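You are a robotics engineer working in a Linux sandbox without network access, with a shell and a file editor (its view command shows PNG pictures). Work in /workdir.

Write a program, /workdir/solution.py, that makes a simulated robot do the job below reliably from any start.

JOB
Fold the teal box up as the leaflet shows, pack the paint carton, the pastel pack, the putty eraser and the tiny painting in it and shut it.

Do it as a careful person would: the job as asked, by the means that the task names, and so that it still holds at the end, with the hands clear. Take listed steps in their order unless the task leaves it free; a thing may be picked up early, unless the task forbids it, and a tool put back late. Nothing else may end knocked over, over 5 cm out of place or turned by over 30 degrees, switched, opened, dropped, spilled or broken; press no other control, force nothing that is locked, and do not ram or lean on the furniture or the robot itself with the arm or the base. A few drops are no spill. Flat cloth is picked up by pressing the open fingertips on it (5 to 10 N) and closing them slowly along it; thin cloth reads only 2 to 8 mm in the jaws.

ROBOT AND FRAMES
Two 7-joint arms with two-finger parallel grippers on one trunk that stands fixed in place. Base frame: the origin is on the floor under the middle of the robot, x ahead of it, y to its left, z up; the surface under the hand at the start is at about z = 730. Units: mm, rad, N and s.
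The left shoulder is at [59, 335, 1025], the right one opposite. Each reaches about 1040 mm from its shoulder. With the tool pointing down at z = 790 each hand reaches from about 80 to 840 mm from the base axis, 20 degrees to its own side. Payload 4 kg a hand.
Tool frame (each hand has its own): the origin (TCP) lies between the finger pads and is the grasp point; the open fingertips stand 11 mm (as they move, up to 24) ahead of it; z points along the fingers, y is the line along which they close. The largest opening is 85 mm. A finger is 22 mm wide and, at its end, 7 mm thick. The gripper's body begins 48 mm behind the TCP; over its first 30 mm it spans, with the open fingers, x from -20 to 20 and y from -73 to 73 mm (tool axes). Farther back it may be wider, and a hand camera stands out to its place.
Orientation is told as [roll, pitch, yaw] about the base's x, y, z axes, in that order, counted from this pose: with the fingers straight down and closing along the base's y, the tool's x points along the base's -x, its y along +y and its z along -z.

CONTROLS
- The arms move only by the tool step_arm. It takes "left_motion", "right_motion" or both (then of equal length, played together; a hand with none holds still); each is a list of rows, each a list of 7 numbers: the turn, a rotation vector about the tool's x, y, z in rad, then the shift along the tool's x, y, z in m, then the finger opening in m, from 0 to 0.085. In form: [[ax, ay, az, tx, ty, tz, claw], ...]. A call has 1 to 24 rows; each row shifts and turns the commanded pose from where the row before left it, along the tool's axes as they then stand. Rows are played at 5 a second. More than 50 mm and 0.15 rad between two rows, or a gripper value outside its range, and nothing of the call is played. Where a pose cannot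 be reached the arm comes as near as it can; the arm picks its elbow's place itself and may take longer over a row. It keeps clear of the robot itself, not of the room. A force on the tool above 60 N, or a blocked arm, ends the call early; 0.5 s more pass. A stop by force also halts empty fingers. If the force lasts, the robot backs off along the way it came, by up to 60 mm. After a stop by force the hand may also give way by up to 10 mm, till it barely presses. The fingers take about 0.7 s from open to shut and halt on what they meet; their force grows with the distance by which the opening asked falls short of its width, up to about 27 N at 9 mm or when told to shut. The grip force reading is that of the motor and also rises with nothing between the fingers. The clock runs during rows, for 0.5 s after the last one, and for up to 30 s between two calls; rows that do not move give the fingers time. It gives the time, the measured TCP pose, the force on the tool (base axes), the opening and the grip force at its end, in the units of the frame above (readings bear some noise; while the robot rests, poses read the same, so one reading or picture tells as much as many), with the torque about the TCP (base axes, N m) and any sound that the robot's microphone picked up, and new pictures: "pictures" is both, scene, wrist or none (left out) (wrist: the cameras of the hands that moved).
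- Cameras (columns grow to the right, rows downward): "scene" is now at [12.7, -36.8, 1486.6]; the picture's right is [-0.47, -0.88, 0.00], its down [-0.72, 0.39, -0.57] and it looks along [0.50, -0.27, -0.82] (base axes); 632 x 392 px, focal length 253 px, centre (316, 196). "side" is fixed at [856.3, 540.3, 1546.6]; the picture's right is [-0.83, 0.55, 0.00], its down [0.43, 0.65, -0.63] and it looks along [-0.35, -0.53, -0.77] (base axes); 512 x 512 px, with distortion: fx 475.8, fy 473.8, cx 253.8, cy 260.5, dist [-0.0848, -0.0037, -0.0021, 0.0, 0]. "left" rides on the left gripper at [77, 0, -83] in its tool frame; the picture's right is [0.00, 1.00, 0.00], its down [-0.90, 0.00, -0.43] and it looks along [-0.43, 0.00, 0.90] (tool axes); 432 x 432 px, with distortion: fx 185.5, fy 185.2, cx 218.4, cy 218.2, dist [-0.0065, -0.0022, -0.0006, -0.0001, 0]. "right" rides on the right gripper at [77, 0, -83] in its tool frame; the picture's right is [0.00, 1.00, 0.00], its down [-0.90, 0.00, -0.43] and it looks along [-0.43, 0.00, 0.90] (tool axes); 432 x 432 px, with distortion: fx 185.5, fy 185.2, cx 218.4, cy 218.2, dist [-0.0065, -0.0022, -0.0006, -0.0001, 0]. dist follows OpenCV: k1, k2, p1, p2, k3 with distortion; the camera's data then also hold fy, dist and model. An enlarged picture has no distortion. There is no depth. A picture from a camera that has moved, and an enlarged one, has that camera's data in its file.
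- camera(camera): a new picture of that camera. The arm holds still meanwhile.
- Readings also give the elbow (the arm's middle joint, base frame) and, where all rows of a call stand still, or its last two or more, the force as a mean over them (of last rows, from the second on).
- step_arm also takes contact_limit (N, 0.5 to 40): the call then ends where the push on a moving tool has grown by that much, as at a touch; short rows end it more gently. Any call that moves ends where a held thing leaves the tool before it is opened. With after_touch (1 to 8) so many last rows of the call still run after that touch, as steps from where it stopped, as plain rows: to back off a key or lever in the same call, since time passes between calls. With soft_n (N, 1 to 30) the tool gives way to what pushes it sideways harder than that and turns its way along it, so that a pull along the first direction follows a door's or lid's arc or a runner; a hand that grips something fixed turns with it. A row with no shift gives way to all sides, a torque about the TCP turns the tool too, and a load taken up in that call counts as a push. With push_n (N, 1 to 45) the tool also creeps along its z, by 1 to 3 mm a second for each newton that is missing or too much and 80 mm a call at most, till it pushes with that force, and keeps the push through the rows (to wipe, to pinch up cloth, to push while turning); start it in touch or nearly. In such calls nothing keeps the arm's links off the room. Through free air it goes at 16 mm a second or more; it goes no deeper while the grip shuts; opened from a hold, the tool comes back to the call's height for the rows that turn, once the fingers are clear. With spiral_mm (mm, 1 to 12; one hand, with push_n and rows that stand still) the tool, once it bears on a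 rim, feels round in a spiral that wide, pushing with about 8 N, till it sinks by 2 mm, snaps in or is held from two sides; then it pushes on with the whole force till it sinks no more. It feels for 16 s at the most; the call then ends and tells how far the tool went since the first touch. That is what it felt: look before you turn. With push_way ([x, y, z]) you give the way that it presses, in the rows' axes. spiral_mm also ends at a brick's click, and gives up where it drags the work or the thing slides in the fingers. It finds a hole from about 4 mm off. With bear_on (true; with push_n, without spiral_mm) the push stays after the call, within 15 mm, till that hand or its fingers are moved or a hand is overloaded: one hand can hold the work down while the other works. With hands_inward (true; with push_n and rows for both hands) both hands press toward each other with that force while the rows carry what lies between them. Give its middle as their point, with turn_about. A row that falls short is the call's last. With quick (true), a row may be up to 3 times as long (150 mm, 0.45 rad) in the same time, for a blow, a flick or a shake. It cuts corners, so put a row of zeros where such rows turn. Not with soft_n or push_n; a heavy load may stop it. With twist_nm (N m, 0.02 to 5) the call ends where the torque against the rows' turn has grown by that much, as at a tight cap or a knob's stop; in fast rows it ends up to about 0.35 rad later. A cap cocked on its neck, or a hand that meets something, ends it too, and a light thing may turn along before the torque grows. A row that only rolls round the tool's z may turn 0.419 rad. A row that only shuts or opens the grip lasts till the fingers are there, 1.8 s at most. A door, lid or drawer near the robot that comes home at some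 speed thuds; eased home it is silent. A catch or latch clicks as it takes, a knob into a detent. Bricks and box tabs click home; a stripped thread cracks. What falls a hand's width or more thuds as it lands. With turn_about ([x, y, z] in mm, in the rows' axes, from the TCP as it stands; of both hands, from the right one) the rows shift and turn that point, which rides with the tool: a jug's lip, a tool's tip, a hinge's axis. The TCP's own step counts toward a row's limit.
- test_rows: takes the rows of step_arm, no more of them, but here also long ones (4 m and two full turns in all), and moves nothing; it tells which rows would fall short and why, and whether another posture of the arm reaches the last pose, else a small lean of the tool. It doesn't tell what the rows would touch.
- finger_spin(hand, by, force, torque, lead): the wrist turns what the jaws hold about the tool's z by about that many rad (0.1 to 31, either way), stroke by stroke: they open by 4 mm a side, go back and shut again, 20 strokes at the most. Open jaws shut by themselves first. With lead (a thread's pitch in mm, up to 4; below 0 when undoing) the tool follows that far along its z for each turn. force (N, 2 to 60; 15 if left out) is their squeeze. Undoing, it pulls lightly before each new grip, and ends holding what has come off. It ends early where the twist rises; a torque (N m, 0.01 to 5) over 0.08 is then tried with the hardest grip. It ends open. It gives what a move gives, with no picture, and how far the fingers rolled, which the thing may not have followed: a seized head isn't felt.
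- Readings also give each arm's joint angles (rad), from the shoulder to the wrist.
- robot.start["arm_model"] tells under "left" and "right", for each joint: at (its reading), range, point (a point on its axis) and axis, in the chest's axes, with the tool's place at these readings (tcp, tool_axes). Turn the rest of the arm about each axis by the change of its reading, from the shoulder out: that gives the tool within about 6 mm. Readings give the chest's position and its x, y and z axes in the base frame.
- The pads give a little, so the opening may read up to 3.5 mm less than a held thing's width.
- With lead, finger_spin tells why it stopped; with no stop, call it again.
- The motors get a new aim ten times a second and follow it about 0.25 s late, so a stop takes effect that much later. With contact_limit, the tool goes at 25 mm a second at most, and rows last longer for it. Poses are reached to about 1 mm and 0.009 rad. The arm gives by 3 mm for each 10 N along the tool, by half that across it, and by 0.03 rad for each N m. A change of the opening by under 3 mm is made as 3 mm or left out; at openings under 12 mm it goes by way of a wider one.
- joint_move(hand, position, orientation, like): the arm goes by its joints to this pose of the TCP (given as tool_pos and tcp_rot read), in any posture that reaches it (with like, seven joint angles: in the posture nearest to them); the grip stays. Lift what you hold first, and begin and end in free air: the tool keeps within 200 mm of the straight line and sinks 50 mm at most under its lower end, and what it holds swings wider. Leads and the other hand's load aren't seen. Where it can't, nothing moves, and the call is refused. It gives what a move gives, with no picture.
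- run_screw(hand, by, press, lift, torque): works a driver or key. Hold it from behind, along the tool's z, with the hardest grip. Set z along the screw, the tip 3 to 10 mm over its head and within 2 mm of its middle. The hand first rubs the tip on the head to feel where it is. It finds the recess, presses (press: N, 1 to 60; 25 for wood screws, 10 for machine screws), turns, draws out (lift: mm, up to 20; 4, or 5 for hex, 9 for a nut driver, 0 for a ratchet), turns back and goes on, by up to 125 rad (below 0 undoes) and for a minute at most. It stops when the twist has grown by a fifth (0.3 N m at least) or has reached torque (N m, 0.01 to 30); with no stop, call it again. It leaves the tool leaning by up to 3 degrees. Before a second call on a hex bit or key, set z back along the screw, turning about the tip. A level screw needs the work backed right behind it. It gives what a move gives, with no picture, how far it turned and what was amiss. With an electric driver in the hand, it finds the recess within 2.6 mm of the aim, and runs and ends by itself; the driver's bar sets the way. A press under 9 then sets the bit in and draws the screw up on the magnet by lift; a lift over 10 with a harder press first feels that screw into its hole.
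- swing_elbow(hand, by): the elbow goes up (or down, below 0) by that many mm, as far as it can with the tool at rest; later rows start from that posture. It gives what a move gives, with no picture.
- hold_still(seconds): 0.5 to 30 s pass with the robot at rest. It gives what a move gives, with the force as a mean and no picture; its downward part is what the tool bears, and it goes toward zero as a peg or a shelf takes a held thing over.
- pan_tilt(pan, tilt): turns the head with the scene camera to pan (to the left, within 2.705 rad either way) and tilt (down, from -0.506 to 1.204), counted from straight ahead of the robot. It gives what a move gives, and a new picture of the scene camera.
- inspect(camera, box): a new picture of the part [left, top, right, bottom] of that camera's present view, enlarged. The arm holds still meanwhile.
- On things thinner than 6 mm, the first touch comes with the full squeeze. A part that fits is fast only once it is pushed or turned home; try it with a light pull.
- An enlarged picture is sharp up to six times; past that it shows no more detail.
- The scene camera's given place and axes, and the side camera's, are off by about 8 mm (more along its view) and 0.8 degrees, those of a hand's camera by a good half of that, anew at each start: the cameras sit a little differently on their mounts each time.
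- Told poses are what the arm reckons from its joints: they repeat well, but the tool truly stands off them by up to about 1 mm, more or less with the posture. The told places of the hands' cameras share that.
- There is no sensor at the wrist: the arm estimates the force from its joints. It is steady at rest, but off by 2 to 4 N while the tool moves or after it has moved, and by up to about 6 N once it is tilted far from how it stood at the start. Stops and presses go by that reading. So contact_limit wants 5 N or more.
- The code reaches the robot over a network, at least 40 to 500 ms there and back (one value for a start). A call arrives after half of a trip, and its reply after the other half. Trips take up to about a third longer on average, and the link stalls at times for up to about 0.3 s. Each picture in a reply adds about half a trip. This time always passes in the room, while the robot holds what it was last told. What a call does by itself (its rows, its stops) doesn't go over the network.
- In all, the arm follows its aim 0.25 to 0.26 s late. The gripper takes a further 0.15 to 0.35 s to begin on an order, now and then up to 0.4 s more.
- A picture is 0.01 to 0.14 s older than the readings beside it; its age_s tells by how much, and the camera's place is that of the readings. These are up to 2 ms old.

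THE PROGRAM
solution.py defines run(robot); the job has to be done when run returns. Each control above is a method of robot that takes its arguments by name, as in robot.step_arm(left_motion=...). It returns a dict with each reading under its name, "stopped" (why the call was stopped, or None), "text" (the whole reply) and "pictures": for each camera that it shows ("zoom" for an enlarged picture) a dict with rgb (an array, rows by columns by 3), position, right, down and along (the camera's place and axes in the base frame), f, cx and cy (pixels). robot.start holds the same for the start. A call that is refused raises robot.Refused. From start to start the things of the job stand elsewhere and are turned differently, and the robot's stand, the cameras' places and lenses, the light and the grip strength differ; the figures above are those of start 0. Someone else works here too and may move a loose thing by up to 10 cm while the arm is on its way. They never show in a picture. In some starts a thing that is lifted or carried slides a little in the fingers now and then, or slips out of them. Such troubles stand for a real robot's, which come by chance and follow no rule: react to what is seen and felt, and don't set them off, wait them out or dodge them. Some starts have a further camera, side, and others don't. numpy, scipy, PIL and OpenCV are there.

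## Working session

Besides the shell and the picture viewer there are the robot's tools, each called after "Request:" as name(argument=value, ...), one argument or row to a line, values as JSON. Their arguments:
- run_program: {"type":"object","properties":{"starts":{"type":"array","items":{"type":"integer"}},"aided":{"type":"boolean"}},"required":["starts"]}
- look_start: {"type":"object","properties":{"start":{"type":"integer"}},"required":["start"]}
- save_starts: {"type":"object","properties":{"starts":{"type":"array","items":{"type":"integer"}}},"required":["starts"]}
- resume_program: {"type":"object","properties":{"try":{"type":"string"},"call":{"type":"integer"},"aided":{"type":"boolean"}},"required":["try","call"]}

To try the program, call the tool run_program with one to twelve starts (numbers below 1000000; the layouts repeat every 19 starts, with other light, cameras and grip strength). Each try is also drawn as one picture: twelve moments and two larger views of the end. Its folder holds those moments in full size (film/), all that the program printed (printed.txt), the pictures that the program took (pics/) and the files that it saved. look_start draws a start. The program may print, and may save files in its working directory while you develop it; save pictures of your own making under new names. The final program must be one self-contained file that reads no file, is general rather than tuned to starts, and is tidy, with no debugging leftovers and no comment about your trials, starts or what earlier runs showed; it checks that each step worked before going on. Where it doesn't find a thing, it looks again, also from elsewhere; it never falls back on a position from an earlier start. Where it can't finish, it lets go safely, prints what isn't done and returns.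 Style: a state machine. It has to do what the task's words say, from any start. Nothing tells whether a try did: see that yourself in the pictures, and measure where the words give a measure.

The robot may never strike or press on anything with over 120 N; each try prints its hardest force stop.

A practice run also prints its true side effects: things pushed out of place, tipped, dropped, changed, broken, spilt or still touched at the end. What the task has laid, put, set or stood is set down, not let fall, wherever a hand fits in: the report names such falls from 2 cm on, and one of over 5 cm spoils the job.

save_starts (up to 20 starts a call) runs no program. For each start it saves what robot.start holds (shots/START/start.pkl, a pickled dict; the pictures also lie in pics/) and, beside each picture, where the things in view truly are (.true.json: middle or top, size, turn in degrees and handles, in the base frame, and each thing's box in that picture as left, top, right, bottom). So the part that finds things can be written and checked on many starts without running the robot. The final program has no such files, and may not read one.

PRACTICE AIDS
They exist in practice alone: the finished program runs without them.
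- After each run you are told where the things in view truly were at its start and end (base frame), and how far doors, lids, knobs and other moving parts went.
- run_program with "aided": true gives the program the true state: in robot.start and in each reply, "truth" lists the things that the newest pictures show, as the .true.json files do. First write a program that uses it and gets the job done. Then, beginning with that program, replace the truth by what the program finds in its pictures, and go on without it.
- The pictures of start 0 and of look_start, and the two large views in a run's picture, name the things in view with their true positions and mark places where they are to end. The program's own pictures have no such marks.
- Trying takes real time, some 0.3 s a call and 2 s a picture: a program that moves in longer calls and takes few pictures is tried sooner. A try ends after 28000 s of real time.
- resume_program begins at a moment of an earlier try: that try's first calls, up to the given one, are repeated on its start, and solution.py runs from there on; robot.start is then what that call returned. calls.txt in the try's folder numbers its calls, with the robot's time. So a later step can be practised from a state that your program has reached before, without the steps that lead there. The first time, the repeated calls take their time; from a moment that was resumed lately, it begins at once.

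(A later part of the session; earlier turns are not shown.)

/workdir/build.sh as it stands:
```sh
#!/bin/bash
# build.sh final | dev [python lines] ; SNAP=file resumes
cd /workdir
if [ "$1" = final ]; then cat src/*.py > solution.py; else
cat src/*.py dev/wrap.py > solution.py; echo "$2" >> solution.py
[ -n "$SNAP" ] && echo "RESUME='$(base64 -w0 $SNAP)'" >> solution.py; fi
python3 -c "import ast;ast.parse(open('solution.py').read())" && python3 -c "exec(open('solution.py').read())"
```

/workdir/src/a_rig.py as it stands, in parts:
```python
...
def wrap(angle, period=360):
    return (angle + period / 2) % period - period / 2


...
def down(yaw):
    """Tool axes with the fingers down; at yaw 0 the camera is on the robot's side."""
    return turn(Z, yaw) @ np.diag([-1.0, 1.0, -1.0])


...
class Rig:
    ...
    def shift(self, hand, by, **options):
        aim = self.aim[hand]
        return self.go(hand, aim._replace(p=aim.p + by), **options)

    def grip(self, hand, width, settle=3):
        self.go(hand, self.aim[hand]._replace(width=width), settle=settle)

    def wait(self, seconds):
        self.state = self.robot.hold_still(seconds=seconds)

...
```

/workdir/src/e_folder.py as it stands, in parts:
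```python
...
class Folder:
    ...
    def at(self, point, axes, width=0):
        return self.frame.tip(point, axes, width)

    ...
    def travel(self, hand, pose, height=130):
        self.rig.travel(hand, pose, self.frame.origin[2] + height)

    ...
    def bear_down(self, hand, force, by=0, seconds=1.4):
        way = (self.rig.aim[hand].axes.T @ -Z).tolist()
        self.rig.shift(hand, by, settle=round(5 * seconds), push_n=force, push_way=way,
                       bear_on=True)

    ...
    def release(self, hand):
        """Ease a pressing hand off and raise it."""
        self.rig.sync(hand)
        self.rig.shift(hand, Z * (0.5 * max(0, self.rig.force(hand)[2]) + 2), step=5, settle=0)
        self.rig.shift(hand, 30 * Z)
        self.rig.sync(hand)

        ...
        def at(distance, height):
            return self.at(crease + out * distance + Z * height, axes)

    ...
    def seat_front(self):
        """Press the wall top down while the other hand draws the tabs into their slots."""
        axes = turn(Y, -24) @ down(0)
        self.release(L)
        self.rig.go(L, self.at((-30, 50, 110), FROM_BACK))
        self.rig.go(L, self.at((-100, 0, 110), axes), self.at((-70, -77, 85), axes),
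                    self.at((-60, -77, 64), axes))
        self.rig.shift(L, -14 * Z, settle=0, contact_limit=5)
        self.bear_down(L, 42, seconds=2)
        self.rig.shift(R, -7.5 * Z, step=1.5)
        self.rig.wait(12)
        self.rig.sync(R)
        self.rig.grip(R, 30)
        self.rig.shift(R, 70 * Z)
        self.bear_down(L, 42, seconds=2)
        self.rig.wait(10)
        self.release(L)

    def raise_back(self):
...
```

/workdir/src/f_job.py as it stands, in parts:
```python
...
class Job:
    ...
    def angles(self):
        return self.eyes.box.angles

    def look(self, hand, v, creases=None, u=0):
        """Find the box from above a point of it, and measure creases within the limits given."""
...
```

```bash
cd /workdir && cat src/f_job.py dev/wrap.py dev/vt.py
```

```text
# ---------------------------------------------------------------- the job

TABLE_HEIGHT = 730
SURVEY_POSTURE = {L: (-0.15, 0.31, -0.54, 1.42, 0.16, 1.45, 1.18),
                  R: (0.78, 0.33, 0.86, 1.48, -0.27, 1.42, -1.5)}
FRONT_POSTURE = (0.92, 0.65, 0.6, 1.7, -0.55, 1.0, -0.04)
KEPT_SHARE = 0.645
FRONT = ("left side", "right side", "left front ear", "right front ear",
         "front wall", "wall top", "inner wall")


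class Eyes:
    """What the wrist cameras have made out so far."""

    def __init__(self, rig):
        self.rig = rig
        self.mounts = {L: np.zeros(6), R: np.zeros(6)}
        self.box = Box(Frame(470, 30, 0, TABLE_HEIGHT))
        self.things = {}
        self.room = None

    def view(self, hand):
        return View(self.rig.picture(hand), self.rig.pose(hand), self.mounts[hand])

    def assume(self, angles):
        self.box = self.box.bent(angles)

    def track(self, view, unknown=()):
        """Update the place of the box. False if the picture does not show it plainly."""
        box, share = fit_frame([view], self.box, unknown=unknown)
        if share < 0.7:
            other = fit_frame([view], search_box([view], self.box, 120, 30), unknown=unknown)
            box, share = max((box, share), other, key=lambda fit: fit[1])
        if share > 0.55:
            self.box = box
        return share > 0.55

    def measure(self, view, name, low, high):
        self.assume({name: measure_crease(view, self.box, name, low, high)})

    def spot(self, views, name):
        """Look for a thing all over the table; returns how well it fits where it was found."""
        cells = CELLS + Z * self.box.frame.origin[2]
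        frame, fit = max((find_thing(view, THINGS[name], cells) for view in views),
                         key=lambda found: found[1])
        if fit > 0.2:
            self.things[name] = frame
        return fit


class Job:
    """The states of the job. Each does one step, looks at the result and names the next state."""

    def __init__(self, robot):
        self.rig = Rig(robot)
        self.eyes = Eyes(self.rig)
        self.folder = Folder(self.rig, self.eyes)
        self.visits = Counter()
        self.bend_to = {}
        self.holding = None
        self.packed = []

    @property
    def angles(self):
        return self.eyes.box.angles

    def look(self, hand, v, creases=None, u=0):
        """Find the box from above a point of it, and measure creases within the limits given."""
        creases = creases or {}
        yaw, way = (0, 1) if hand == L else (180, -1)
        for aside, height in ((0, 235), (50, 290), (110, 320)):
            pose = self.folder.at((u + 57 * way, v + aside * way, height), down(yaw), 85)
            self.folder.travel(hand, leaned(hand, pose), 180)
            view = self.eyes.view(hand)
            if self.eyes.track(view, creases):
                for name, limits in creases.items():
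                    self.eyes.measure(view, name, *limits)
                return view
        raise GiveUp("the box cannot be made out")

    def park(self, hand):
        """Take a hand out of the other one's way."""
        point, yaw = ((0, 400, 260), 0) if hand == L else ((0, -270, 200), 90)
        self.folder.travel(hand, leaned(hand, self.folder.at(point, down(yaw), 85)), 130)

    def hold(self, hand, point, width, force, bias=(0, 0)):
        """Have one hand hold the box down at a point, and the other see where it then lies."""
        if self.holding != (hand, point):
            self.let_go()
            self.park(hand)
            self.holding = (hand, point)
            self.check()
            self.folder.hold(hand, point, FROM_FRONT if hand == R else FROM_BACK, width, force, bias)
            self.check()

    def let_go(self):
        if self.holding:
            hand, self.holding = self.holding[0], None
            self.folder.release(hand)
            self.park(hand)

    def check(self, creases=None):
        """Look at the box with the hand that does not hold it."""
        holder, (_, v) = self.holding
        if holder == R:
            self.look(L, v + 80, creases)
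        else:
            self.look(R, v - 50, creases)

    def overbend(self, name, first, most):
        """How far to bend a crease: the farther, the more it sprang back the last time."""
        if name in self.bend_to and self.angles[name] > 55:
            first = self.bend_to[name] + (92 - self.angles[name]) / KEPT_SHARE
        self.bend_to[name] = min(first, most)
        return self.bend_to[name]

    def survey(self):
        """Find the blank, feel the table's height, calibrate the cameras and map the table."""
        rig, eyes = self.rig, self.eyes
        x = 470 + (0, 60, -50)[(self.visits["survey"] - 1) % 3]
        high = eyes.box.frame.origin[2] + 350

        def over(y, lean=0):
            return Pose(vec(x, y, high), turn(X, lean) @ down(90), 85)

        rig.play({h: [rig.aim[h]._replace(p=vec(*rig.aim[h].p[:2], high))] for h in (L, R)})
        for hand, y in ((L, 230), (R, -290)):
            rig.take_posture(hand, over(y), SURVEY_POSTURE[hand])
        views = []
        for left, right in ((over(420), over(-320, -10)), (over(230), over(-50))):
            rig.play({L: [left], R: [right]}, settle=2)
            views += [eyes.view(L), eyes.view(R)]
        rig.go(R, over(-290))
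        eyes.box, share = fit_frame(views, search_box(views, eyes.box, 200, 180),
                                    list(eyes.mounts.values()))
        if share < 0.5:
            return "survey"

        self.folder.travel(L, self.folder.at((0, 40, 25), down(90)), 200)
        if not rig.shift(L, -50 * Z, settle=0, contact_limit=5):
            return "survey"
        x0, y0, _ = eyes.box.frame.origin
        eyes.box = Box(Frame(x0, y0, eyes.box.frame.yaw, rig.fingertips(L)[2] - BOARD))

        middle = eyes.box.frame.to_base(BLANK_MIDDLE)
        for hand, rest, stations in ((L, 380, ((90, 200), (0, 270), (180, 310))),
                                     (R, -290, ((90, 200), (180, 310), (270, 270)))):
            target = middle + Y * np.sign(rest) * 50
            for yaw, height in stations:
                pose = Pose(target + Z * height - 65 * down(yaw)[:, 0], down(yaw), 85)
                rig.travel(hand, leaned(hand, pose), middle[2] + 240)
                views.append(eyes.view(hand))
            rig.travel(hand, over(rest), middle[2] + 240)
        eyes.box, share = fit_frame(views, eyes.box, list(eyes.mounts.values()))
        if share < 0.7:
            return "survey"
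        for name in THINGS:
            eyes.spot(views[1:4:2], name)
        eyes.room = Room(views, eyes.box, eyes.things)
        return "place"

    def place(self):
        """Slide the blank to where there is room to fold it."""
        room, frame = self.eyes.room, self.eyes.box.frame
        goal = room.work_place(frame.origin[2])
        if np.linalg.norm(goal.origin - frame.origin) < 8 and abs(wrap(goal.yaw - frame.yaw)) < 2:
            return "sides"
        contacts, frames = room.best_hold(room.way(frame, goal))
        self.folder.slide(contacts, frames)
        self.eyes.box = self.eyes.box.placed(frames[-1])
        self.rig.travel(R, Pose(vec(470, -290, frame.origin[2] + 250), down(90), 85), 0)
        middle = frames[-1].to_base(BLANK_MIDDLE)
        self.rig.travel(L, leaned(L, Pose(middle + vec(0, 65, 300), down(90), 85)), 0)
        return "place" if self.eyes.track(self.eyes.view(L)) else "survey"

    def fold_flat(self, name, first, most):
        """Raise a side or a wing off the table or, if it is raised, bend it on."""
        panel, folder = PANELS[name], self.folder
        far = panel.out[0] > 0
        self.hold(R, (-55 if far else 35, panel.hinge[1]), 50, 44, 6 * panel.out[:2])
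        start = panel.hinge + panel.out * (span(name) + 17)
        axes = folder.within_reach(L, start, down(90 if far else 0))
        if self.angles[name] < 20:
            folder.lift(L, name, axes, 75)
            self.check({name: (0, 70)})
        else:
            folder.bend(L, name, axes, self.angles[name] - 12, self.overbend(name, first, most), 12)
            ears = [key for key, other in PANELS.items() if other.parent == name]
            self.check({name: (0, 115), **dict.fromkeys(ears, (-40, 0))})

    def sides(self):
        for name in ("right side", "left side"):
            if self.angles[name] < 78:
                self.fold_flat(name, 147, 156)
                return "sides"
        return "front_ears"

    def front_ears(self):
        self.hold(L, (0, 50), 85, 40)
        for side, ear in (("right side", "right front ear"), ("left side", "left front ear")):
            if self.angles[ear] < 78:
                self.folder.swing_ear(R, ear, down(90), self.overbend(ear, 152, 165))
                self.eyes.assume({ear: 86})
                self.check({side: (50, 110), ear: (-40, 120)})
                return "front_ears"
            if self.angles[side] < 84:
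                self.folder.bend(R, side, down(90), 55, self.overbend(side + " again", 93, 110), 5)
                self.check({side: (50, 110)})
                return "front_ears"
        return "front_wall"

    def front_wall(self):
        folder = self.folder
        self.hold(L, (0, 50), 85, 40)
        ready = folder.at((0, -190, 130), down(180))
        folder.travel(R, ready)
        self.rig.take_posture(R, ready, FRONT_POSTURE)
        if self.angles["front wall"] < 20 and self.angles["inner wall"] < 25:
            folder.lift(R, "inner wall", down(180), 95)
            self.check({"inner wall": (0, 100)})
            return "front_wall"
        if self.angles["front wall"] < 20:
            held = folder.raise_front()
            self.check({"front wall": (22, 60) if held else (0, 60), "inner wall": (0, 90)})
            return "front_wall"
        folder.roll_front()
        folder.seat_front()
        self.holding = None
        self.park(L)
        self.eyes.assume(dict.fromkeys(FRONT, 90))
        self.look(R, 0, {"front wall": (0, 95)})
        return "front_wall" if self.angles["front wall"] < 80 else "back_ears"

    def back_ears(self):
        self.hold(R, (0, -25), 85, 40)
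        for name in ("right back ear", "left back ear"):
            if self.angles[name] < 75:
                axes = self.folder.within_reach(L, (-130, 115, 14), down(0))
                self.folder.swing_ear(L, name, axes, self.overbend(name, 152, 165))
                self.check({name: (-40, 120)})
                return "back_ears"
        return "wings"

    def wings(self):
        for name in ("right wing", "left wing"):
            if self.angles[name] < 86:
                self.fold_flat(name, 158, 168)
                return "wings"
        return "flap"

    def flap(self):
        self.hold(R, (0, 215), 70, 44, (0, 6))
        self.folder.lift(L, "flap", down(0), 90)
        self.check({"flap": (0, 90)})
        return "back_wall" if self.angles["flap"] > 30 else "flap"

    def back_wall(self):
        self.hold(R, (0, -25), 85, 30)
        self.folder.raise_back()
        self.folder.push_back()
        self.rig.wait(10)
        self.folder.leave_back()
        self.eyes.assume({"back wall": 40, "lid": 15})
        self.park(L)
        self.let_go()
        self.look(R, 0, {"back wall": (0, 90), "lid": (0, 60)})
        return "pack" if self.angles["back wall"] > 25 else "back_wall"

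    def pack(self):
        waiting = [name for name in THINGS if name not in self.packed]
        if not waiting:
            return "shut"
        name, rig, eyes, folder = waiting[0], self.rig, self.eyes, self.folder
        thing, table = THINGS[name], eyes.box.frame.origin[2]
        width = thing.size[1 if thing.grip_yaw == 0 else 0]
        self.look(R, -30)

        point, axes = eyes.room.best_grasp(name, eyes.things)
        hover = eyes.things[name].tip(point + 100 * Z, axes, 85)
        rig.travel(R, leaned(R, hover), table + 130)
        if eyes.spot([eyes.view(R)], name) < 0.6:
            return "pack"
        point, axes = eyes.room.best_grasp(name, eyes.things)
        found = eyes.things[name]
        grasp = leaned(R, found.tip(point + 5 * Z, axes, width), limit=8)
        opening = min(85, width + 16)
        rig.travel(R, Pose(grasp.p + 30 * Z, grasp.axes, opening), table + 100)
        if rig.shift(R, -30 * Z, settle=0, contact_limit=8):
            rig.shift(R, 60 * Z)
            return "pack"
        rig.grip(R, width - 9, settle=4)
        if abs(rig.width(R) - width) > 5:
            rig.grip(R, opening)
            rig.shift(R, 60 * Z)
            return "pack"

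        box = eyes.box.frame
        held = Pose(found.from_base(grasp.p), found.axes.T @ grasp.axes, width - 9)
        slots = [Frame(*box.to_base((*thing.slot, 0))[:2], box.yaw + thing.slot_yaw + flip,
                       table + BOARD) for flip in (0, 180)]
        poses = [Pose(slot.to_base(held.p), slot.axes @ held.axes, held.width) for slot in slots]
        goal = min(poses, key=lambda pose: abs(hand_yaw(R, pose.axes) - 135))
        rig.carrying = True
        rig.shift(R, 70 * Z, step=15)
        before = goal._replace(p=goal.p + box.axes @ vec(0, -170, 67))
        rig.travel(R, before, 0)
        rig.go(R, goal._replace(p=goal.p + 67 * Z), step=25)
        rig.go(R, goal._replace(p=goal.p + 25 * Z), step=8, contact_limit=8, settle=0)
        rig.shift(R, -27 * Z, settle=0, contact_limit=5)
        rig.carrying = False
        rig.grip(R, min(85, width + 10), settle=4)
        rig.shift(R, 90 * Z, step=15)
        self.packed.append(name)
        del eyes.things[name]
        return "pack"

    def shut(self):
        folder, rig = self.folder, self.rig
        self.look(R, -30)
        folder.travel(R, folder.at((0, -110, 38), FROM_FRONT), 100)
        rig.go(R, folder.at((0, -93, 38), FROM_FRONT), step=8)
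        folder.push_back()
        folder.roll_lid()
        rig.go(R, folder.at((0, -103, 38), FROM_FRONT), step=1.5)
        rig.go(R, folder.at((0, -135, 45), FROM_FRONT))
        self.eyes.assume({"back wall": 90, "lid": 68})
        self.look(R, -150, {"lid": (40, 90)})
        folder.tuck_flap()
        folder.press_lid()
        self.park(L)
        self.eyes.assume({"back wall": 90, "lid": 90, "flap": 90})
        self.look(R, 0, {"lid": (0, 95)})
        self.park(R)
        return "done" if self.angles["lid"] > 85 else "shut"


def run(robot):
    job = Job(robot)
    state = "survey"
    while state != "done":
        job.visits[state] += 1
        if job.visits[state] > 8:
            print("stuck in", state)
            return
        state = getattr(job, state)()


# ================= DEV WRAPPER
import pickle, base64, traceback, zlib
np.set_printoptions(precision=1, suppress=True, linewidth=200)
PIV={'back wall':(0,81.5),'front wall':(0,-81.6),'right side':(101.5,0),'left side':(-101.5,0)}
TN={'lid flap':'flap','left lid wing':'left wing','right lid wing':'right wing'}
AB=lambda n:{'lid':'LID','flap':'FL'}.get(n) or ''.join(w[0] for w in n.split()).upper()+('g' if 'wing' in n else '')
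class D: truth={};ang={};frame=None;log=[];old={};rob=None;ncall=0;things={}
def absorb(r):
    th={x['name']:x for x in r.get('truth',[])};D.truth=th
    for n,x in th.items():
        if 'now' in x: D.ang[TN.get(n[9:],n[9:])]=x['now']
        if n in THINGS: D.things[n]=x
    D.frame=None
    if 'teal box' in th:
        b=th['teal box'];P=[b['centre'][:2]];M=[(0,0)]
        for n,m in PIV.items():
            if 'teal box '+n in th: P.append(th['teal box '+n]['pivot'][:2]);M.append(m)
        P=np.array(P);M=np.array(M,float);yaw=b['yaw']
        if len(P)>2:
            p=P-P.mean(0);m=M-M.mean(0);yaw=np.degrees(np.arctan2((m[:,0]*p[:,1]-m[:,1]*p[:,0]).sum(),(m*p).sum()))
        D.frame=Frame(*(P.mean(0)-turn(Z,yaw)[:2,:2]@M.mean(0)),yaw,730)
def changes():
    s=' '.join(f'{AB(n)}={a:.0f}' for n,a in D.ang.items() if abs(a-D.old.get(n,0))>1.5)
    D.old.update({n:a for n,a in D.ang.items() if abs(a-D.old.get(n,0))>1.5});return s
class Spy:
    def __init__(s,r): s._r=r;s.start=r.start;s.Refused=r.Refused
    def __getattr__(s,n):
        f=getattr(s._r,n)
        def g(**k):
            D.ncall+=1;r=f(**k)
            if 'truth' in r and r.get('pictures'): absorb(r)
            if r.get('stopped') and 'as much as' not in r['stopped'] and 'left the tool' not in r['stopped']: print('\n   STOP',D.ncall,r['stopped'][:150])
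            for l in r['text'].split('\n'):
                if l and n not in('camera','inspect') and not l.startswith(('time','left_','right_','chest','head','left joints','right joints','stopped','stops so')): print('\n   NOTE',D.ncall,l[:200])
            return r
        return g
_view=Eyes.view;_track=Eyes.track;_measure=Eyes.measure;_spot=Eyes.spot
def view(s,hand):
    v=_view(s,hand)
    D.log.append(dict(call=D.ncall,hand=hand,cam={k:(x if k!='rgb' else cv2.imencode('.png',x)[1]) for k,x in v.camera.items()},tool=tuple(s.rig.pose(hand)),mount=v.mount.copy(),est=(*s.box.frame.origin,s.box.frame.yaw),angles=dict(s.box.angles),true=None if D.frame is None else (*D.frame.origin,D.frame.yaw),tang=dict(D.ang),things=dict(D.things),state=D.state))
    return v
def err(f):
    return 'no truth' if D.frame is None else f'err {D.frame.from_base(f.origin)[:2]} {wrap(f.yaw-D.frame.yaw):.1f}'
def track(s,v,unknown=()):
    f0=s.box.frame;ok=_track(s,v,unknown);f=s.box.frame
    print(f'\n  #{D.ncall} {"" if ok else "FAIL "}sh {fit_frame([v],s.box,unknown=unknown,reaches=(3,))[1]:.2f} mv {f0.from_base(f.origin)[:2]} {err(f)} | {changes()} |',end='')
    return ok
def measure(s,v,name,*a,**k):
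    _measure(s,v,name,*a,**k);fresh='teal box '+{b:a for a,b in TN.items()}.get(name,name) in D.truth
    print(f' {AB(name)} {s.box.angles[name]:.0f}/{D.ang.get(name,0):.0f}{"" if fresh else "?"}',end='')
def spot(s,views,name,*a,**k):
    q=_spot(s,views,name,*a,**k);f=s.things.get(name);t=D.things.get(name)
    print(f'\n  spot {name} q {q:.2f}',None if f is None else (f.origin[:2],round(f.yaw)),'' if f is None or t is None else f"err {f.origin[:2]-t['centre'][:2]} {wrap(f.yaw-t['yaw'],180):.1f}",end='')
    return q
Eyes.view=view;Eyes.track=track;Eyes.measure=measure;Eyes.spot=spot
def show(rig,fr,tag):
    print(f'\n  {tag:>11} #{D.ncall}',*(f"{h[0]} {fr.from_base(rig.fingertips(h))} F{rig.force(h)@fr.axes} w{rig.width(h):.0f} el{rig.state[h+'_elbow'][1]:.0f} |" for h in(L,R)),end=' ')
def traced(name):
    f=getattr(Folder,name)
    def g(s,*a,**k):
        r=f(s,*a,**k);show(s.rig,s.frame,name)
        if PEEK and name in PEEK: D.rob.camera(camera='scene');print(changes(),'' if D.frame is None else s.frame.from_base(D.frame.origin)[:2],end='')
        return r
    setattr(Folder,name,g)
_lift=Folder.lift
def lift(s,hand,name,axes,angle):
    play=s.rig.play;out=PANELS[name].out;h=PANELS[name].hinge;log=[]
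    def spy(*a,**k):
        r=play(*a,**k);t=s.frame.from_base(s.rig.fingertips(hand));F=s.rig.force(hand)@s.frame.axes
        log.append(f'({(t-h)@out-span(name)-lead(axes,-out):.1f},{t[2]:.1f} F{F@out:.0f},{F[2]:.0f})');return r
    s.rig.play=spy
    try: _lift(s,hand,name,axes,angle)
    finally: del s.rig.play
    if LIFTLOG: print('\n   lift',*log[1:-1],end='')
Folder.lift=lift;LIFTLOG=True
def snapshot(job):
    e=job.eyes;f=lambda fr:(*fr.origin[:2],fr.yaw,fr.origin[2])
    return zlib.compress(pickle.dumps(dict(job={k:v for k,v in vars(job).items() if k not in('rig','eyes','folder')},mounts=e.mounts,frame=f(e.box.frame),angles=e.box.angles,things={n:f(x) for n,x in e.things.items()},room=None if e.room is None else {k:(v.astype(np.int16) if isinstance(v,np.ndarray) else v) for k,v in vars(e.room).items()},w={h:job.rig.aim[h].width for h in(L,R)},ang=D.ang,ncall=D.ncall,state=D.state)))
def restore(job,blob):
    d=pickle.loads(zlib.decompress(base64.b64decode(blob)));e=job.eyes;vars(job).update(d['job']);e.mounts=d['mounts'];e.box=Box(Frame(*d['frame']),d['angles']);e.things={n:Frame(*x) for n,x in d['things'].items()}
    if d['room']: e.room=Room.__new__(Room);vars(e.room).update({k:(v.astype(float) if isinstance(v,np.ndarray) else v) for k,v in d['room'].items()})
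    for h in(L,R): job.rig.aim[h]=job.rig.aim[h]._replace(width=d['w'][h])
    D.ang=d['ang'];D.ncall=d['ncall'];return d['state']
def run(robot):
    D.rob=robot=Spy(robot);absorb(robot.start)
    for n in TRACE: traced(n)
    job=Job(robot);D.state='survey'
    if RESUME: D.state=restore(job,RESUME)
    try:
        while D.state not in('done',STOP_AT):
            open(f'snap_{D.ncall:04d}_{D.state}.bin','wb').write(snapshot(job))
            job.visits[D.state]+=1
            print(f'\n== {D.state} #{D.ncall} t{job.rig.state["time"]:.0f}',end='')
            if job.visits[D.state]>MAXV: break
            D.state=getattr(job,D.state)()
        open(f'snap_{D.ncall:04d}_{D.state}.bin','wb').write(snapshot(job))
    except Exception: print('\n'+'\n'.join(l for l in traceback.format_exc().split('\n') if '^^' not in l)[-700:])
    print('\nEND',D.state,f'#{D.ncall} t{job.rig.state["time"]:.0f}',' '.join(f'{AB(n)}={a:.0f}' for n,a in D.ang.items()))
    pickle.dump(D.log,open('views.pkl','wb'))
AID_FRAME=AID_ANGLE=True;RESUME=None;STOP_AT=None;MAXV=9
TRACE='pinch raise_front roll_front seat_front raise_back push_back leave_back roll_lid tuck_flap press_lid'.split()
PEEK='roll_front raise_back push_back roll_lid tuck_flap'.split()
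import json,glob,pickle,time,os
exec(''.join(open('/workdir/src/'+f).read() for f in sorted(os.listdir('/workdir/src')) if f[0] in 'abcdef'))
np.set_printoptions(precision=2,suppress=True,linewidth=200)
CT=np.array([[0,1,0],[-.9026,0,-.4305],[-.4305,0,.9026]]).T
def load(f,mounts):
    c=json.load(open(f[:-4]+'.json'));c={k:np.array(v) if isinstance(v,list) else v for k,v in c.items()};c['rgb']=cv2.imread(f)[:,:,::-1].copy()
    ax=np.array([c['right'],c['down'],c['along']]).T@CT.T
    return View(c,Pose(None,ax,85),mounts['left' if 'left' in f else 'right'])
def draw(v,box,S=2):
    im=cv2.resize(v.camera['rgb'][:,:,::-1],None,fx=S,fy=S,interpolation=cv2.INTER_CUBIC)
    for p in v.project(box.face_edges(v.eye()).points): cv2.circle(im,tuple(int(x) for x in ((p+.5)*S-.5)*16),12,(255,0,255),-1,cv2.LINE_AA,4)
    return im
def drawroom(room,box,things={}):
    im=np.zeros(room.from_any.shape+(3,),np.uint8);im[room.from_any>0]=(90,140,190);im[(room.from_any<=0)&(room.from_tall>0)]=(0,0,255)
    S=2;im=cv2.resize(im,None,fx=S,fy=S,interpolation=cv2.INTER_NEAREST)
    px=lambda p:tuple(int(v) for v in ((p-CELLS[0,0])[1::-1]/CELL*S+S/2))
    def outline(f,c):
        for p in f.to_base(EDGES.points[CUT]): cv2.circle(im,px(p),0,c,-1)
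    t=time.time();goal=room.work_place(730);t1=time.time()-t;f=box.frame;outline(f,(255,255,0));outline(goal,(0,255,0))
    for p in goal.to_base(HAND_ROOM): cv2.circle(im,px(p),1,(255,255,255),-1)
    cv2.line(im,px(vec(room.edge,-700,0)),px(vec(room.edge,700,0)),(0,0,0))
    msg=f'edge {room.edge} start {f.origin[:2].round()} {f.yaw:.0f} goal {goal.origin[:2]} {goal.yaw} crowd {room.crowding(room.from_any,goal.to_base(np.vstack([BLANK,FINGER_ROOM])),15):.0f} {room.crowding(room.from_tall,goal.to_base(HAND_ROOM),15):.0f} ({t1:.1f}s)'
    for i in range(3):
        t=time.time();w=room.way(f,goal);c,fr=room.best_hold(w)
        msg+=f'\n   hold {[(h[0],x.point[:2].round(),round(hand_yaw(h,f.axes@x.axes))) for h,x in c.items()]} n={len(fr)} crowd {max(room.crowding(room.from_any,x.to_base(BLANK),20) for x in fr[1:]):.0f} ({time.time()-t:.1f}s)'
        for x in fr:
            for h in c: cv2.circle(im,px(contact_pose(h,x,c[h],0,0).p),1,(255,0,0) if h==L else (255,0,255),-1)
        if len(fr)==17: break
        f=fr[-1];outline(f,(0,255,255))
    print(msg);return im[::-1,::-1]
def logged(run):
    out=[]
    for d in pickle.load(open(f'/workdir/runs/{run}/views.pkl','rb')):
        c=dict(d['cam']);c['rgb']=cv2.imdecode(c['rgb'],1);d['view']=View(c,Pose(*d['tool']),d['mount'])
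        x,y,z,yaw=d['est'];d['box']=Box(Frame(x,y,yaw,z),d['angles'])
        if d['true']: x,y,z,yaw=d['true'];d['tbox']=Box(Frame(x,y,yaw,z),d['tang'])
        out.append(d)
    return out
def drawm(v,box,S=2):
    im=cv2.resize(v.camera['rgb'][:,:,::-1],None,fx=S,fy=S,interpolation=cv2.INTER_CUBIC);m=match_edges(v,box,3,range(17))
    for p,e in zip(v.project(box.frame.to_base(m.points)),misfit(m,box.frame)): cv2.circle(im,tuple(int(x) for x in ((p+.5)*S-.5)*16),14,(255,0,255) if abs(e)<1.2 else (0,0,255),-1,cv2.LINE_AA,4)
    return im
```

```bash
cd /workdir; ls runs | tail -12; ls runs/045_start38; tail -40 runs/045_start38/printed.txt
```

```text
037_start28
037_start30
038_start20
038_start30
038_start31
039_start38
040_start38
041_start38
042_start38
043_start38
044_start38
045_start38
calls.txt
film
film.png
pics
printed.txt
snap_0146_front_wall.bin
snap_0160_front_wall.bin
snap_0171_front_wall.bin
snap_0196_back_ears.bin
snap_0213_back_ears.bin
snap_0222_back_ears.bin
snap_0231_back_ears.bin
snap_0231_wings.bin
snap_0253_wings.bin
snap_0262_wings.bin
solution.py
views.pkl
   NOTE 189 heard: click, click

   seat_front #193 l [-59.5 -77.9  80.7] F[-2.1 -1.  -0.6] w0 el89 | r [ 44.5 -77.4  79. ] F[ 2.9  1.3 -2.6] w30 el-70 | 
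  #196 sh 0.80 mv [-1.9  9.9] err [ 0.8 -1. ] 0.8 | WT=79 IW=100 RS=89 | FW 86/90
== back_ears #196 t526
  #199 sh 0.63 mv [-3.1  1.1] err [-2.2  0.1] 0.3 |  |
  #204 sh 0.75 mv [ 2.3 -0.2] err [-0.3 -0.3] 0.6 |  |
  #213 sh 0.67 mv [-2.1 -0. ] err [-2.4 -0.4] 0.2 | RBE=88 | RBE 110/88
== back_ears #213 t573
  #222 sh 0.77 mv [2.1 0.4] err [-0.3 -0.1] 0.5 | LBE=88 | LBE 15/88
== back_ears #222 t604
  #231 sh 0.69 mv [-1.6 -0.2] err [-2.1 -0.4] 0.1 |  | LBE 92/88
== back_ears #231 t636
== wings #231 t636
  #237 sh 0.84 mv [ 1.3 -3.4] err [ 0.9 -0.7] 0.7 |  |
  #242 sh 0.86 mv [0.8 1.2] err [ 1.6 -1.1] 0.8 |  |
   lift (3.1,-0.1 F-2,3) (-0.9,-0.2 F3,3) (-1.8,0.0 F9,1) (-2.3,0.2 F14,-1) (-2.8,1.3 F16,-1) (-3.1,1.8 F17,-1) (-27.5,36.7 F8,9)
  #253 sh 0.84 mv [0.7 0.2] err [ 2.3 -0.9] 0.9 | RWg=33 | RWg 28/33
== wings #253 t684
  #262 sh 0.86 mv [-0.1  0.3] err [ 1.9 -0.8] 0.8 | RWg=92 | RWg 92/92
== wings #262 t720
  #269 sh 0.81 mv [-0.4 -3.8] err [ 1.3 -0.8] 0.8 |  |
   STOP 272 stopped in row 3 (right hand): the arm was blocked; the commanded pose is now the measured one

M_FRONT if hand == R else FROM_BACK, width, force, bias)
  File "solution.py", line 900, in hold
    self.bear_down(hand, force, 0.5 * drag, 0.4)
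  File "solution.py", line 887, in bear_down
    self.rig.shift(hand, by, settle=round(5 * seconds), push_n=force, push_way=way,
                   bear_on=True)
  File "solution.py", line 232, in shift
    return self.go(hand, aim._replace(p=aim.p + by), **options)
  File "solution.py", line 228, in go
    return self.play({hand: poses}, **options)
  File "solution.py", line 224, in play
    raise Jam(stopped or "a pose is out of reach")
<run_path>.Jam: stopped in row 3 (right hand): the arm was blocked; the commanded pose is now the measured one


END wings #272 t742 FW=90 LS=89 WT=79 LFE=90 IW=100 BW=-0 RS=89 LBE=88 RFE=90 RBE=88 LWg=1 FL=0 LID=0 RWg=92
```

```bash
cd /workdir && sed -n 262,275p runs/045_start38/calls.txt | cut -c1-260; ls runs/045_start38/pics | tail -5; ls pics
```

```text
262 720.0 s camera
263 722.2 s step_arm
264 723.2 s step_arm
265 724.2 s step_arm
266 728.3 s step_arm
267 729.8 s step_arm
268 731.5 s step_arm
269 731.8 s camera
270 736.2 s step_arm
271 739.1 s step_arm
272 741.5 s step_arm
303_left.png
312_left.json
312_left.png
320_left.json
320_left.png
all.png
l0.png
l1.png
l2.png
m.png
s0.png
top.png
```

View /workdir/pics/l0.png

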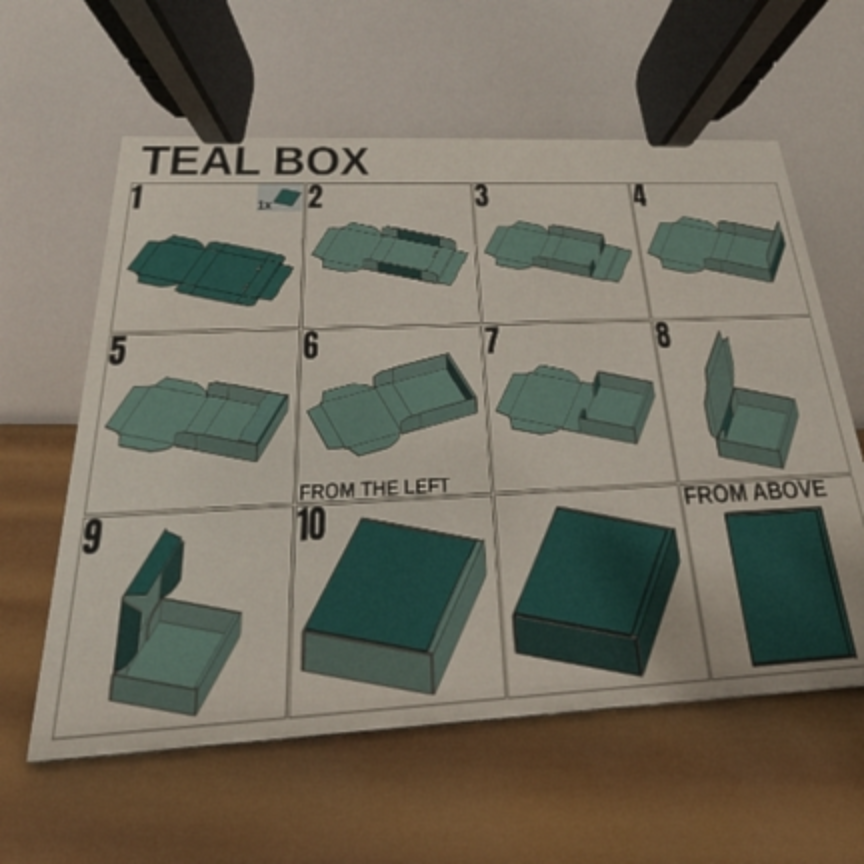

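View /workdir/runs/045_start38/film.png

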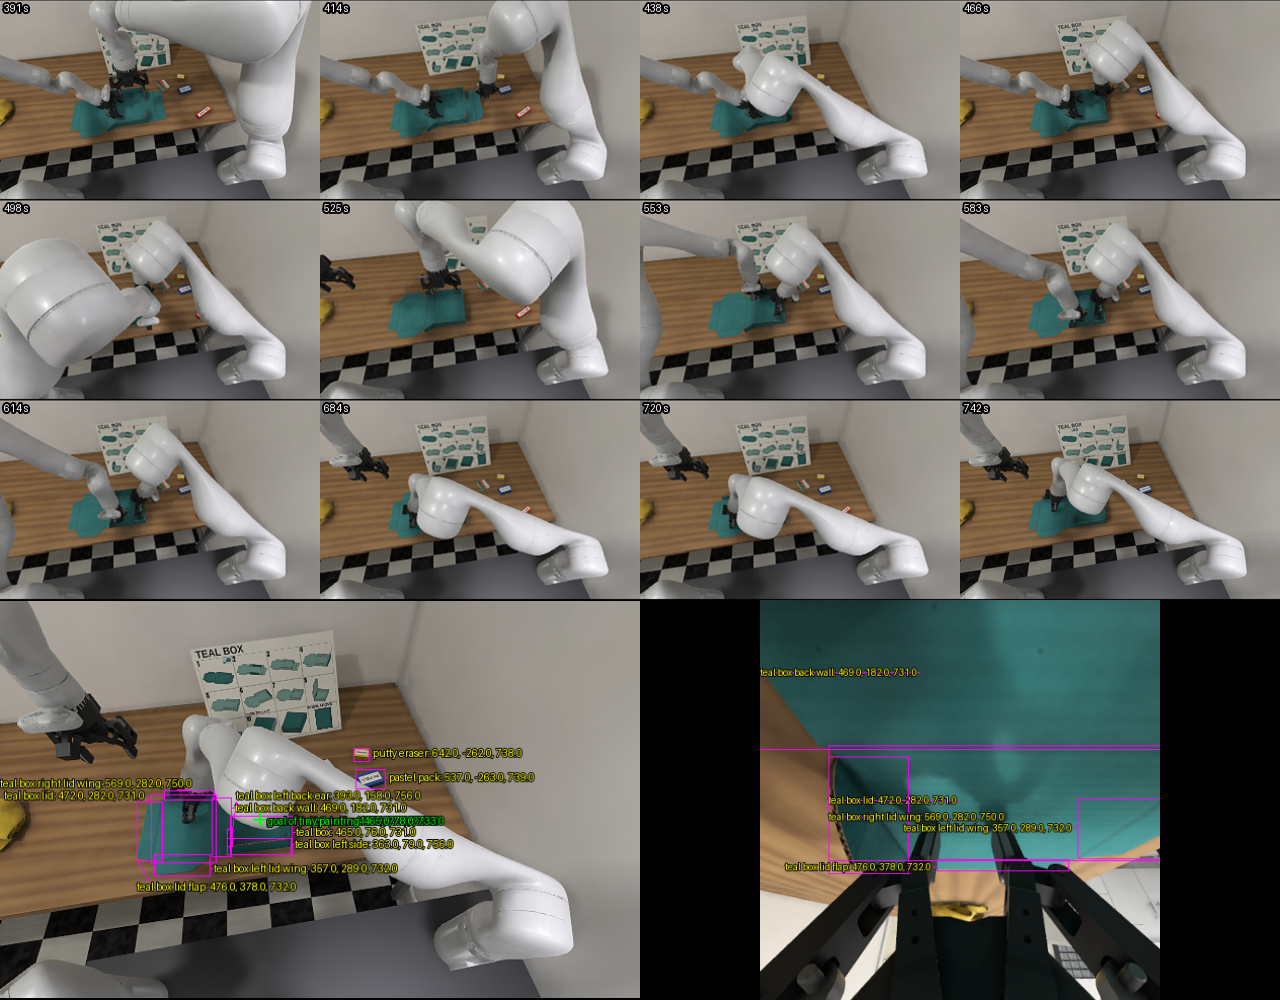

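```bash
cd /workdir && head -20 runs/045_start38/printed.txt; grep -n "def roll_front" -A42 dev/lib2.py | head -80; cat dev/e18.py dev/e17.py dev/e16.py
```

```text
== front_wall #146 t391
   lift (4.5,0.4 F-1,-1) (-2.1,0.5 F4,5) (-3.2,0.1 F8,8) (-3.5,0.1 F12,8) (-4.1,0.2 F16,9) (-4.3,0.2 F17,9) (-4.6,0.3 F18,10) (-54.1,42.0 F2,12)
  #160 sh 0.91 mv [0.6 1.8] err [ 0.2 -1.4] 0.4 | LS=91 LFE=84 RS=86 LBE=-27 RFE=85 RBE=-10 | IW 40/-0?
== front_wall #160 t418
        pinch #165 l [-2.5 50.1  8.8] F[-1.4  1.1 38.8] w86 el476 | r [   0.8 -135.4   13.1] F[1.5 1.5 1.8] w3 el-92 | 
  raise_front #169 l [-2.7 49.8  8.8] F[-1.7  0.7 39. ] w86 el476 | r [ -0.3 -99.5 123.9] F[ 2.   0.  -0.9] w50 el-16 | 
  #171 sh 0.80 mv [ 0.  -0.5] err [ 0.3 -1.5] 0.5 | FW=32 LS=88 | FW 38/32 IW 41/-0?
== front_wall #171 t444
   roll_front #178 l [-2.9 50.3  8.7] F[-1.5  0.7 39. ] w86 el476 | r [ 45.8 -75.7  16.7] F[1.7 3.8 6.4] w13 el-53 | FW=91 WT=52 LFE=90 IW=124 RFE=90 [-0.2  1.3]
   NOTE 189 heard: click, click

   seat_front #193 l [-59.5 -77.9  80.7] F[-2.1 -1.  -0.6] w0 el89 | r [ 44.5 -77.4  79. ] F[ 2.9  1.3 -2.6] w30 el-70 | 
  #196 sh 0.80 mv [-1.9  9.9] err [ 0.8 -1. ] 0.8 | WT=79 IW=100 RS=89 | FW 86/90
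== back_ears #196 t526
  #199 sh 0.63 mv [-3.1  1.1] err [-2.2  0.1] 0.3 |  |
  #204 sh 0.75 mv [ 2.3 -0.2] err [-0.3 -0.3] 0.6 |  |
  #213 sh 0.67 mv [-2.1 -0. ] err [-2.4 -0.4] 0.2 | RBE=88 | RBE 110/88
== back_ears #213 t573
  #222 sh 0.77 mv [2.1 0.4] err [-0.3 -0.1] 0.5 | LBE=88 | LBE 15/88
def run(robot):
    g=Dev(robot);B=g.B;g.look('start');tuck(g)
def run(robot):
    g=Dev(robot);B=g.B;g.look('start');g.w[L]=0
    raise_back(g);at=low_push(g,30);g.wait(10);g.look(update=False)
    g.go(L,at(lidpt(65,15,40)),at(A(200,90)),at(A(300,130)),step=15);g.look('rest');g.release(R)
    shut(g)
def run(robot):
    g=Dev(robot);B=g.B;g.look('start')
    back(g)
```

```bash
cd /workdir && python3 - <<'E'
import re
p='src/e_folder.py';s=open(p).read()
s=s.replace("self.bear_down(hand, force, 0.5 * drag, 0.4)","self.bear_down(hand, force, np.clip(0.4 * drag, -2.5, 2.5), 0.4)")
s=s.replace("""        self.rig.grip(R, 30)
        self.rig.shift(R, 70 * Z)
        self.bear_down(L, 42, seconds=2)
        self.rig.wait(10)
        self.release(L)
""","""        self.rig.grip(R, 30, settle=10)
        self.rig.shift(R, 70 * Z)
        self.release(L)

    def press_front(self):
        \"\"\"Press the top of the locked front wall level.\"\"\"
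        self.travel(R, self.at((0, -78, 62), down(90)), 110)
        self.rig.shift(R, -14 * Z, settle=0, contact_limit=5)
        self.bear_down(R, 44, seconds=2)
        self.rig.wait(10)
        self.release(R)
""")
open(p,'w').write(s)
p='src/f_job.py';s=open(p).read()
s=s.replace("""        return "front_wall" if self.angles["front wall"] < 80 else "back_ears"
""","""        if self.angles["front wall"] < 80:
            return "front_wall"
        folder.press_front()
        return "back_ears"
""")
s=s.replace("""            self.look(L, v + 80, creases)""","""            self.look(L, max(v + 80, 150 if self.angles["front wall"] > 80 else 0), creases)""")
open(p,'w').write(s)
p='dev/wrap.py';s=open(p).read()
s=s.replace("seat_front raise_back","seat_front press_front raise_back").replace("PEEK='roll_front ","PEEK='roll_front seat_front press_front ")
open(p,'w').write(s)
E
SNAP=runs/045_start38/snap_0171_front_wall.bin ./build.sh dev
```

```text
(no output)
```

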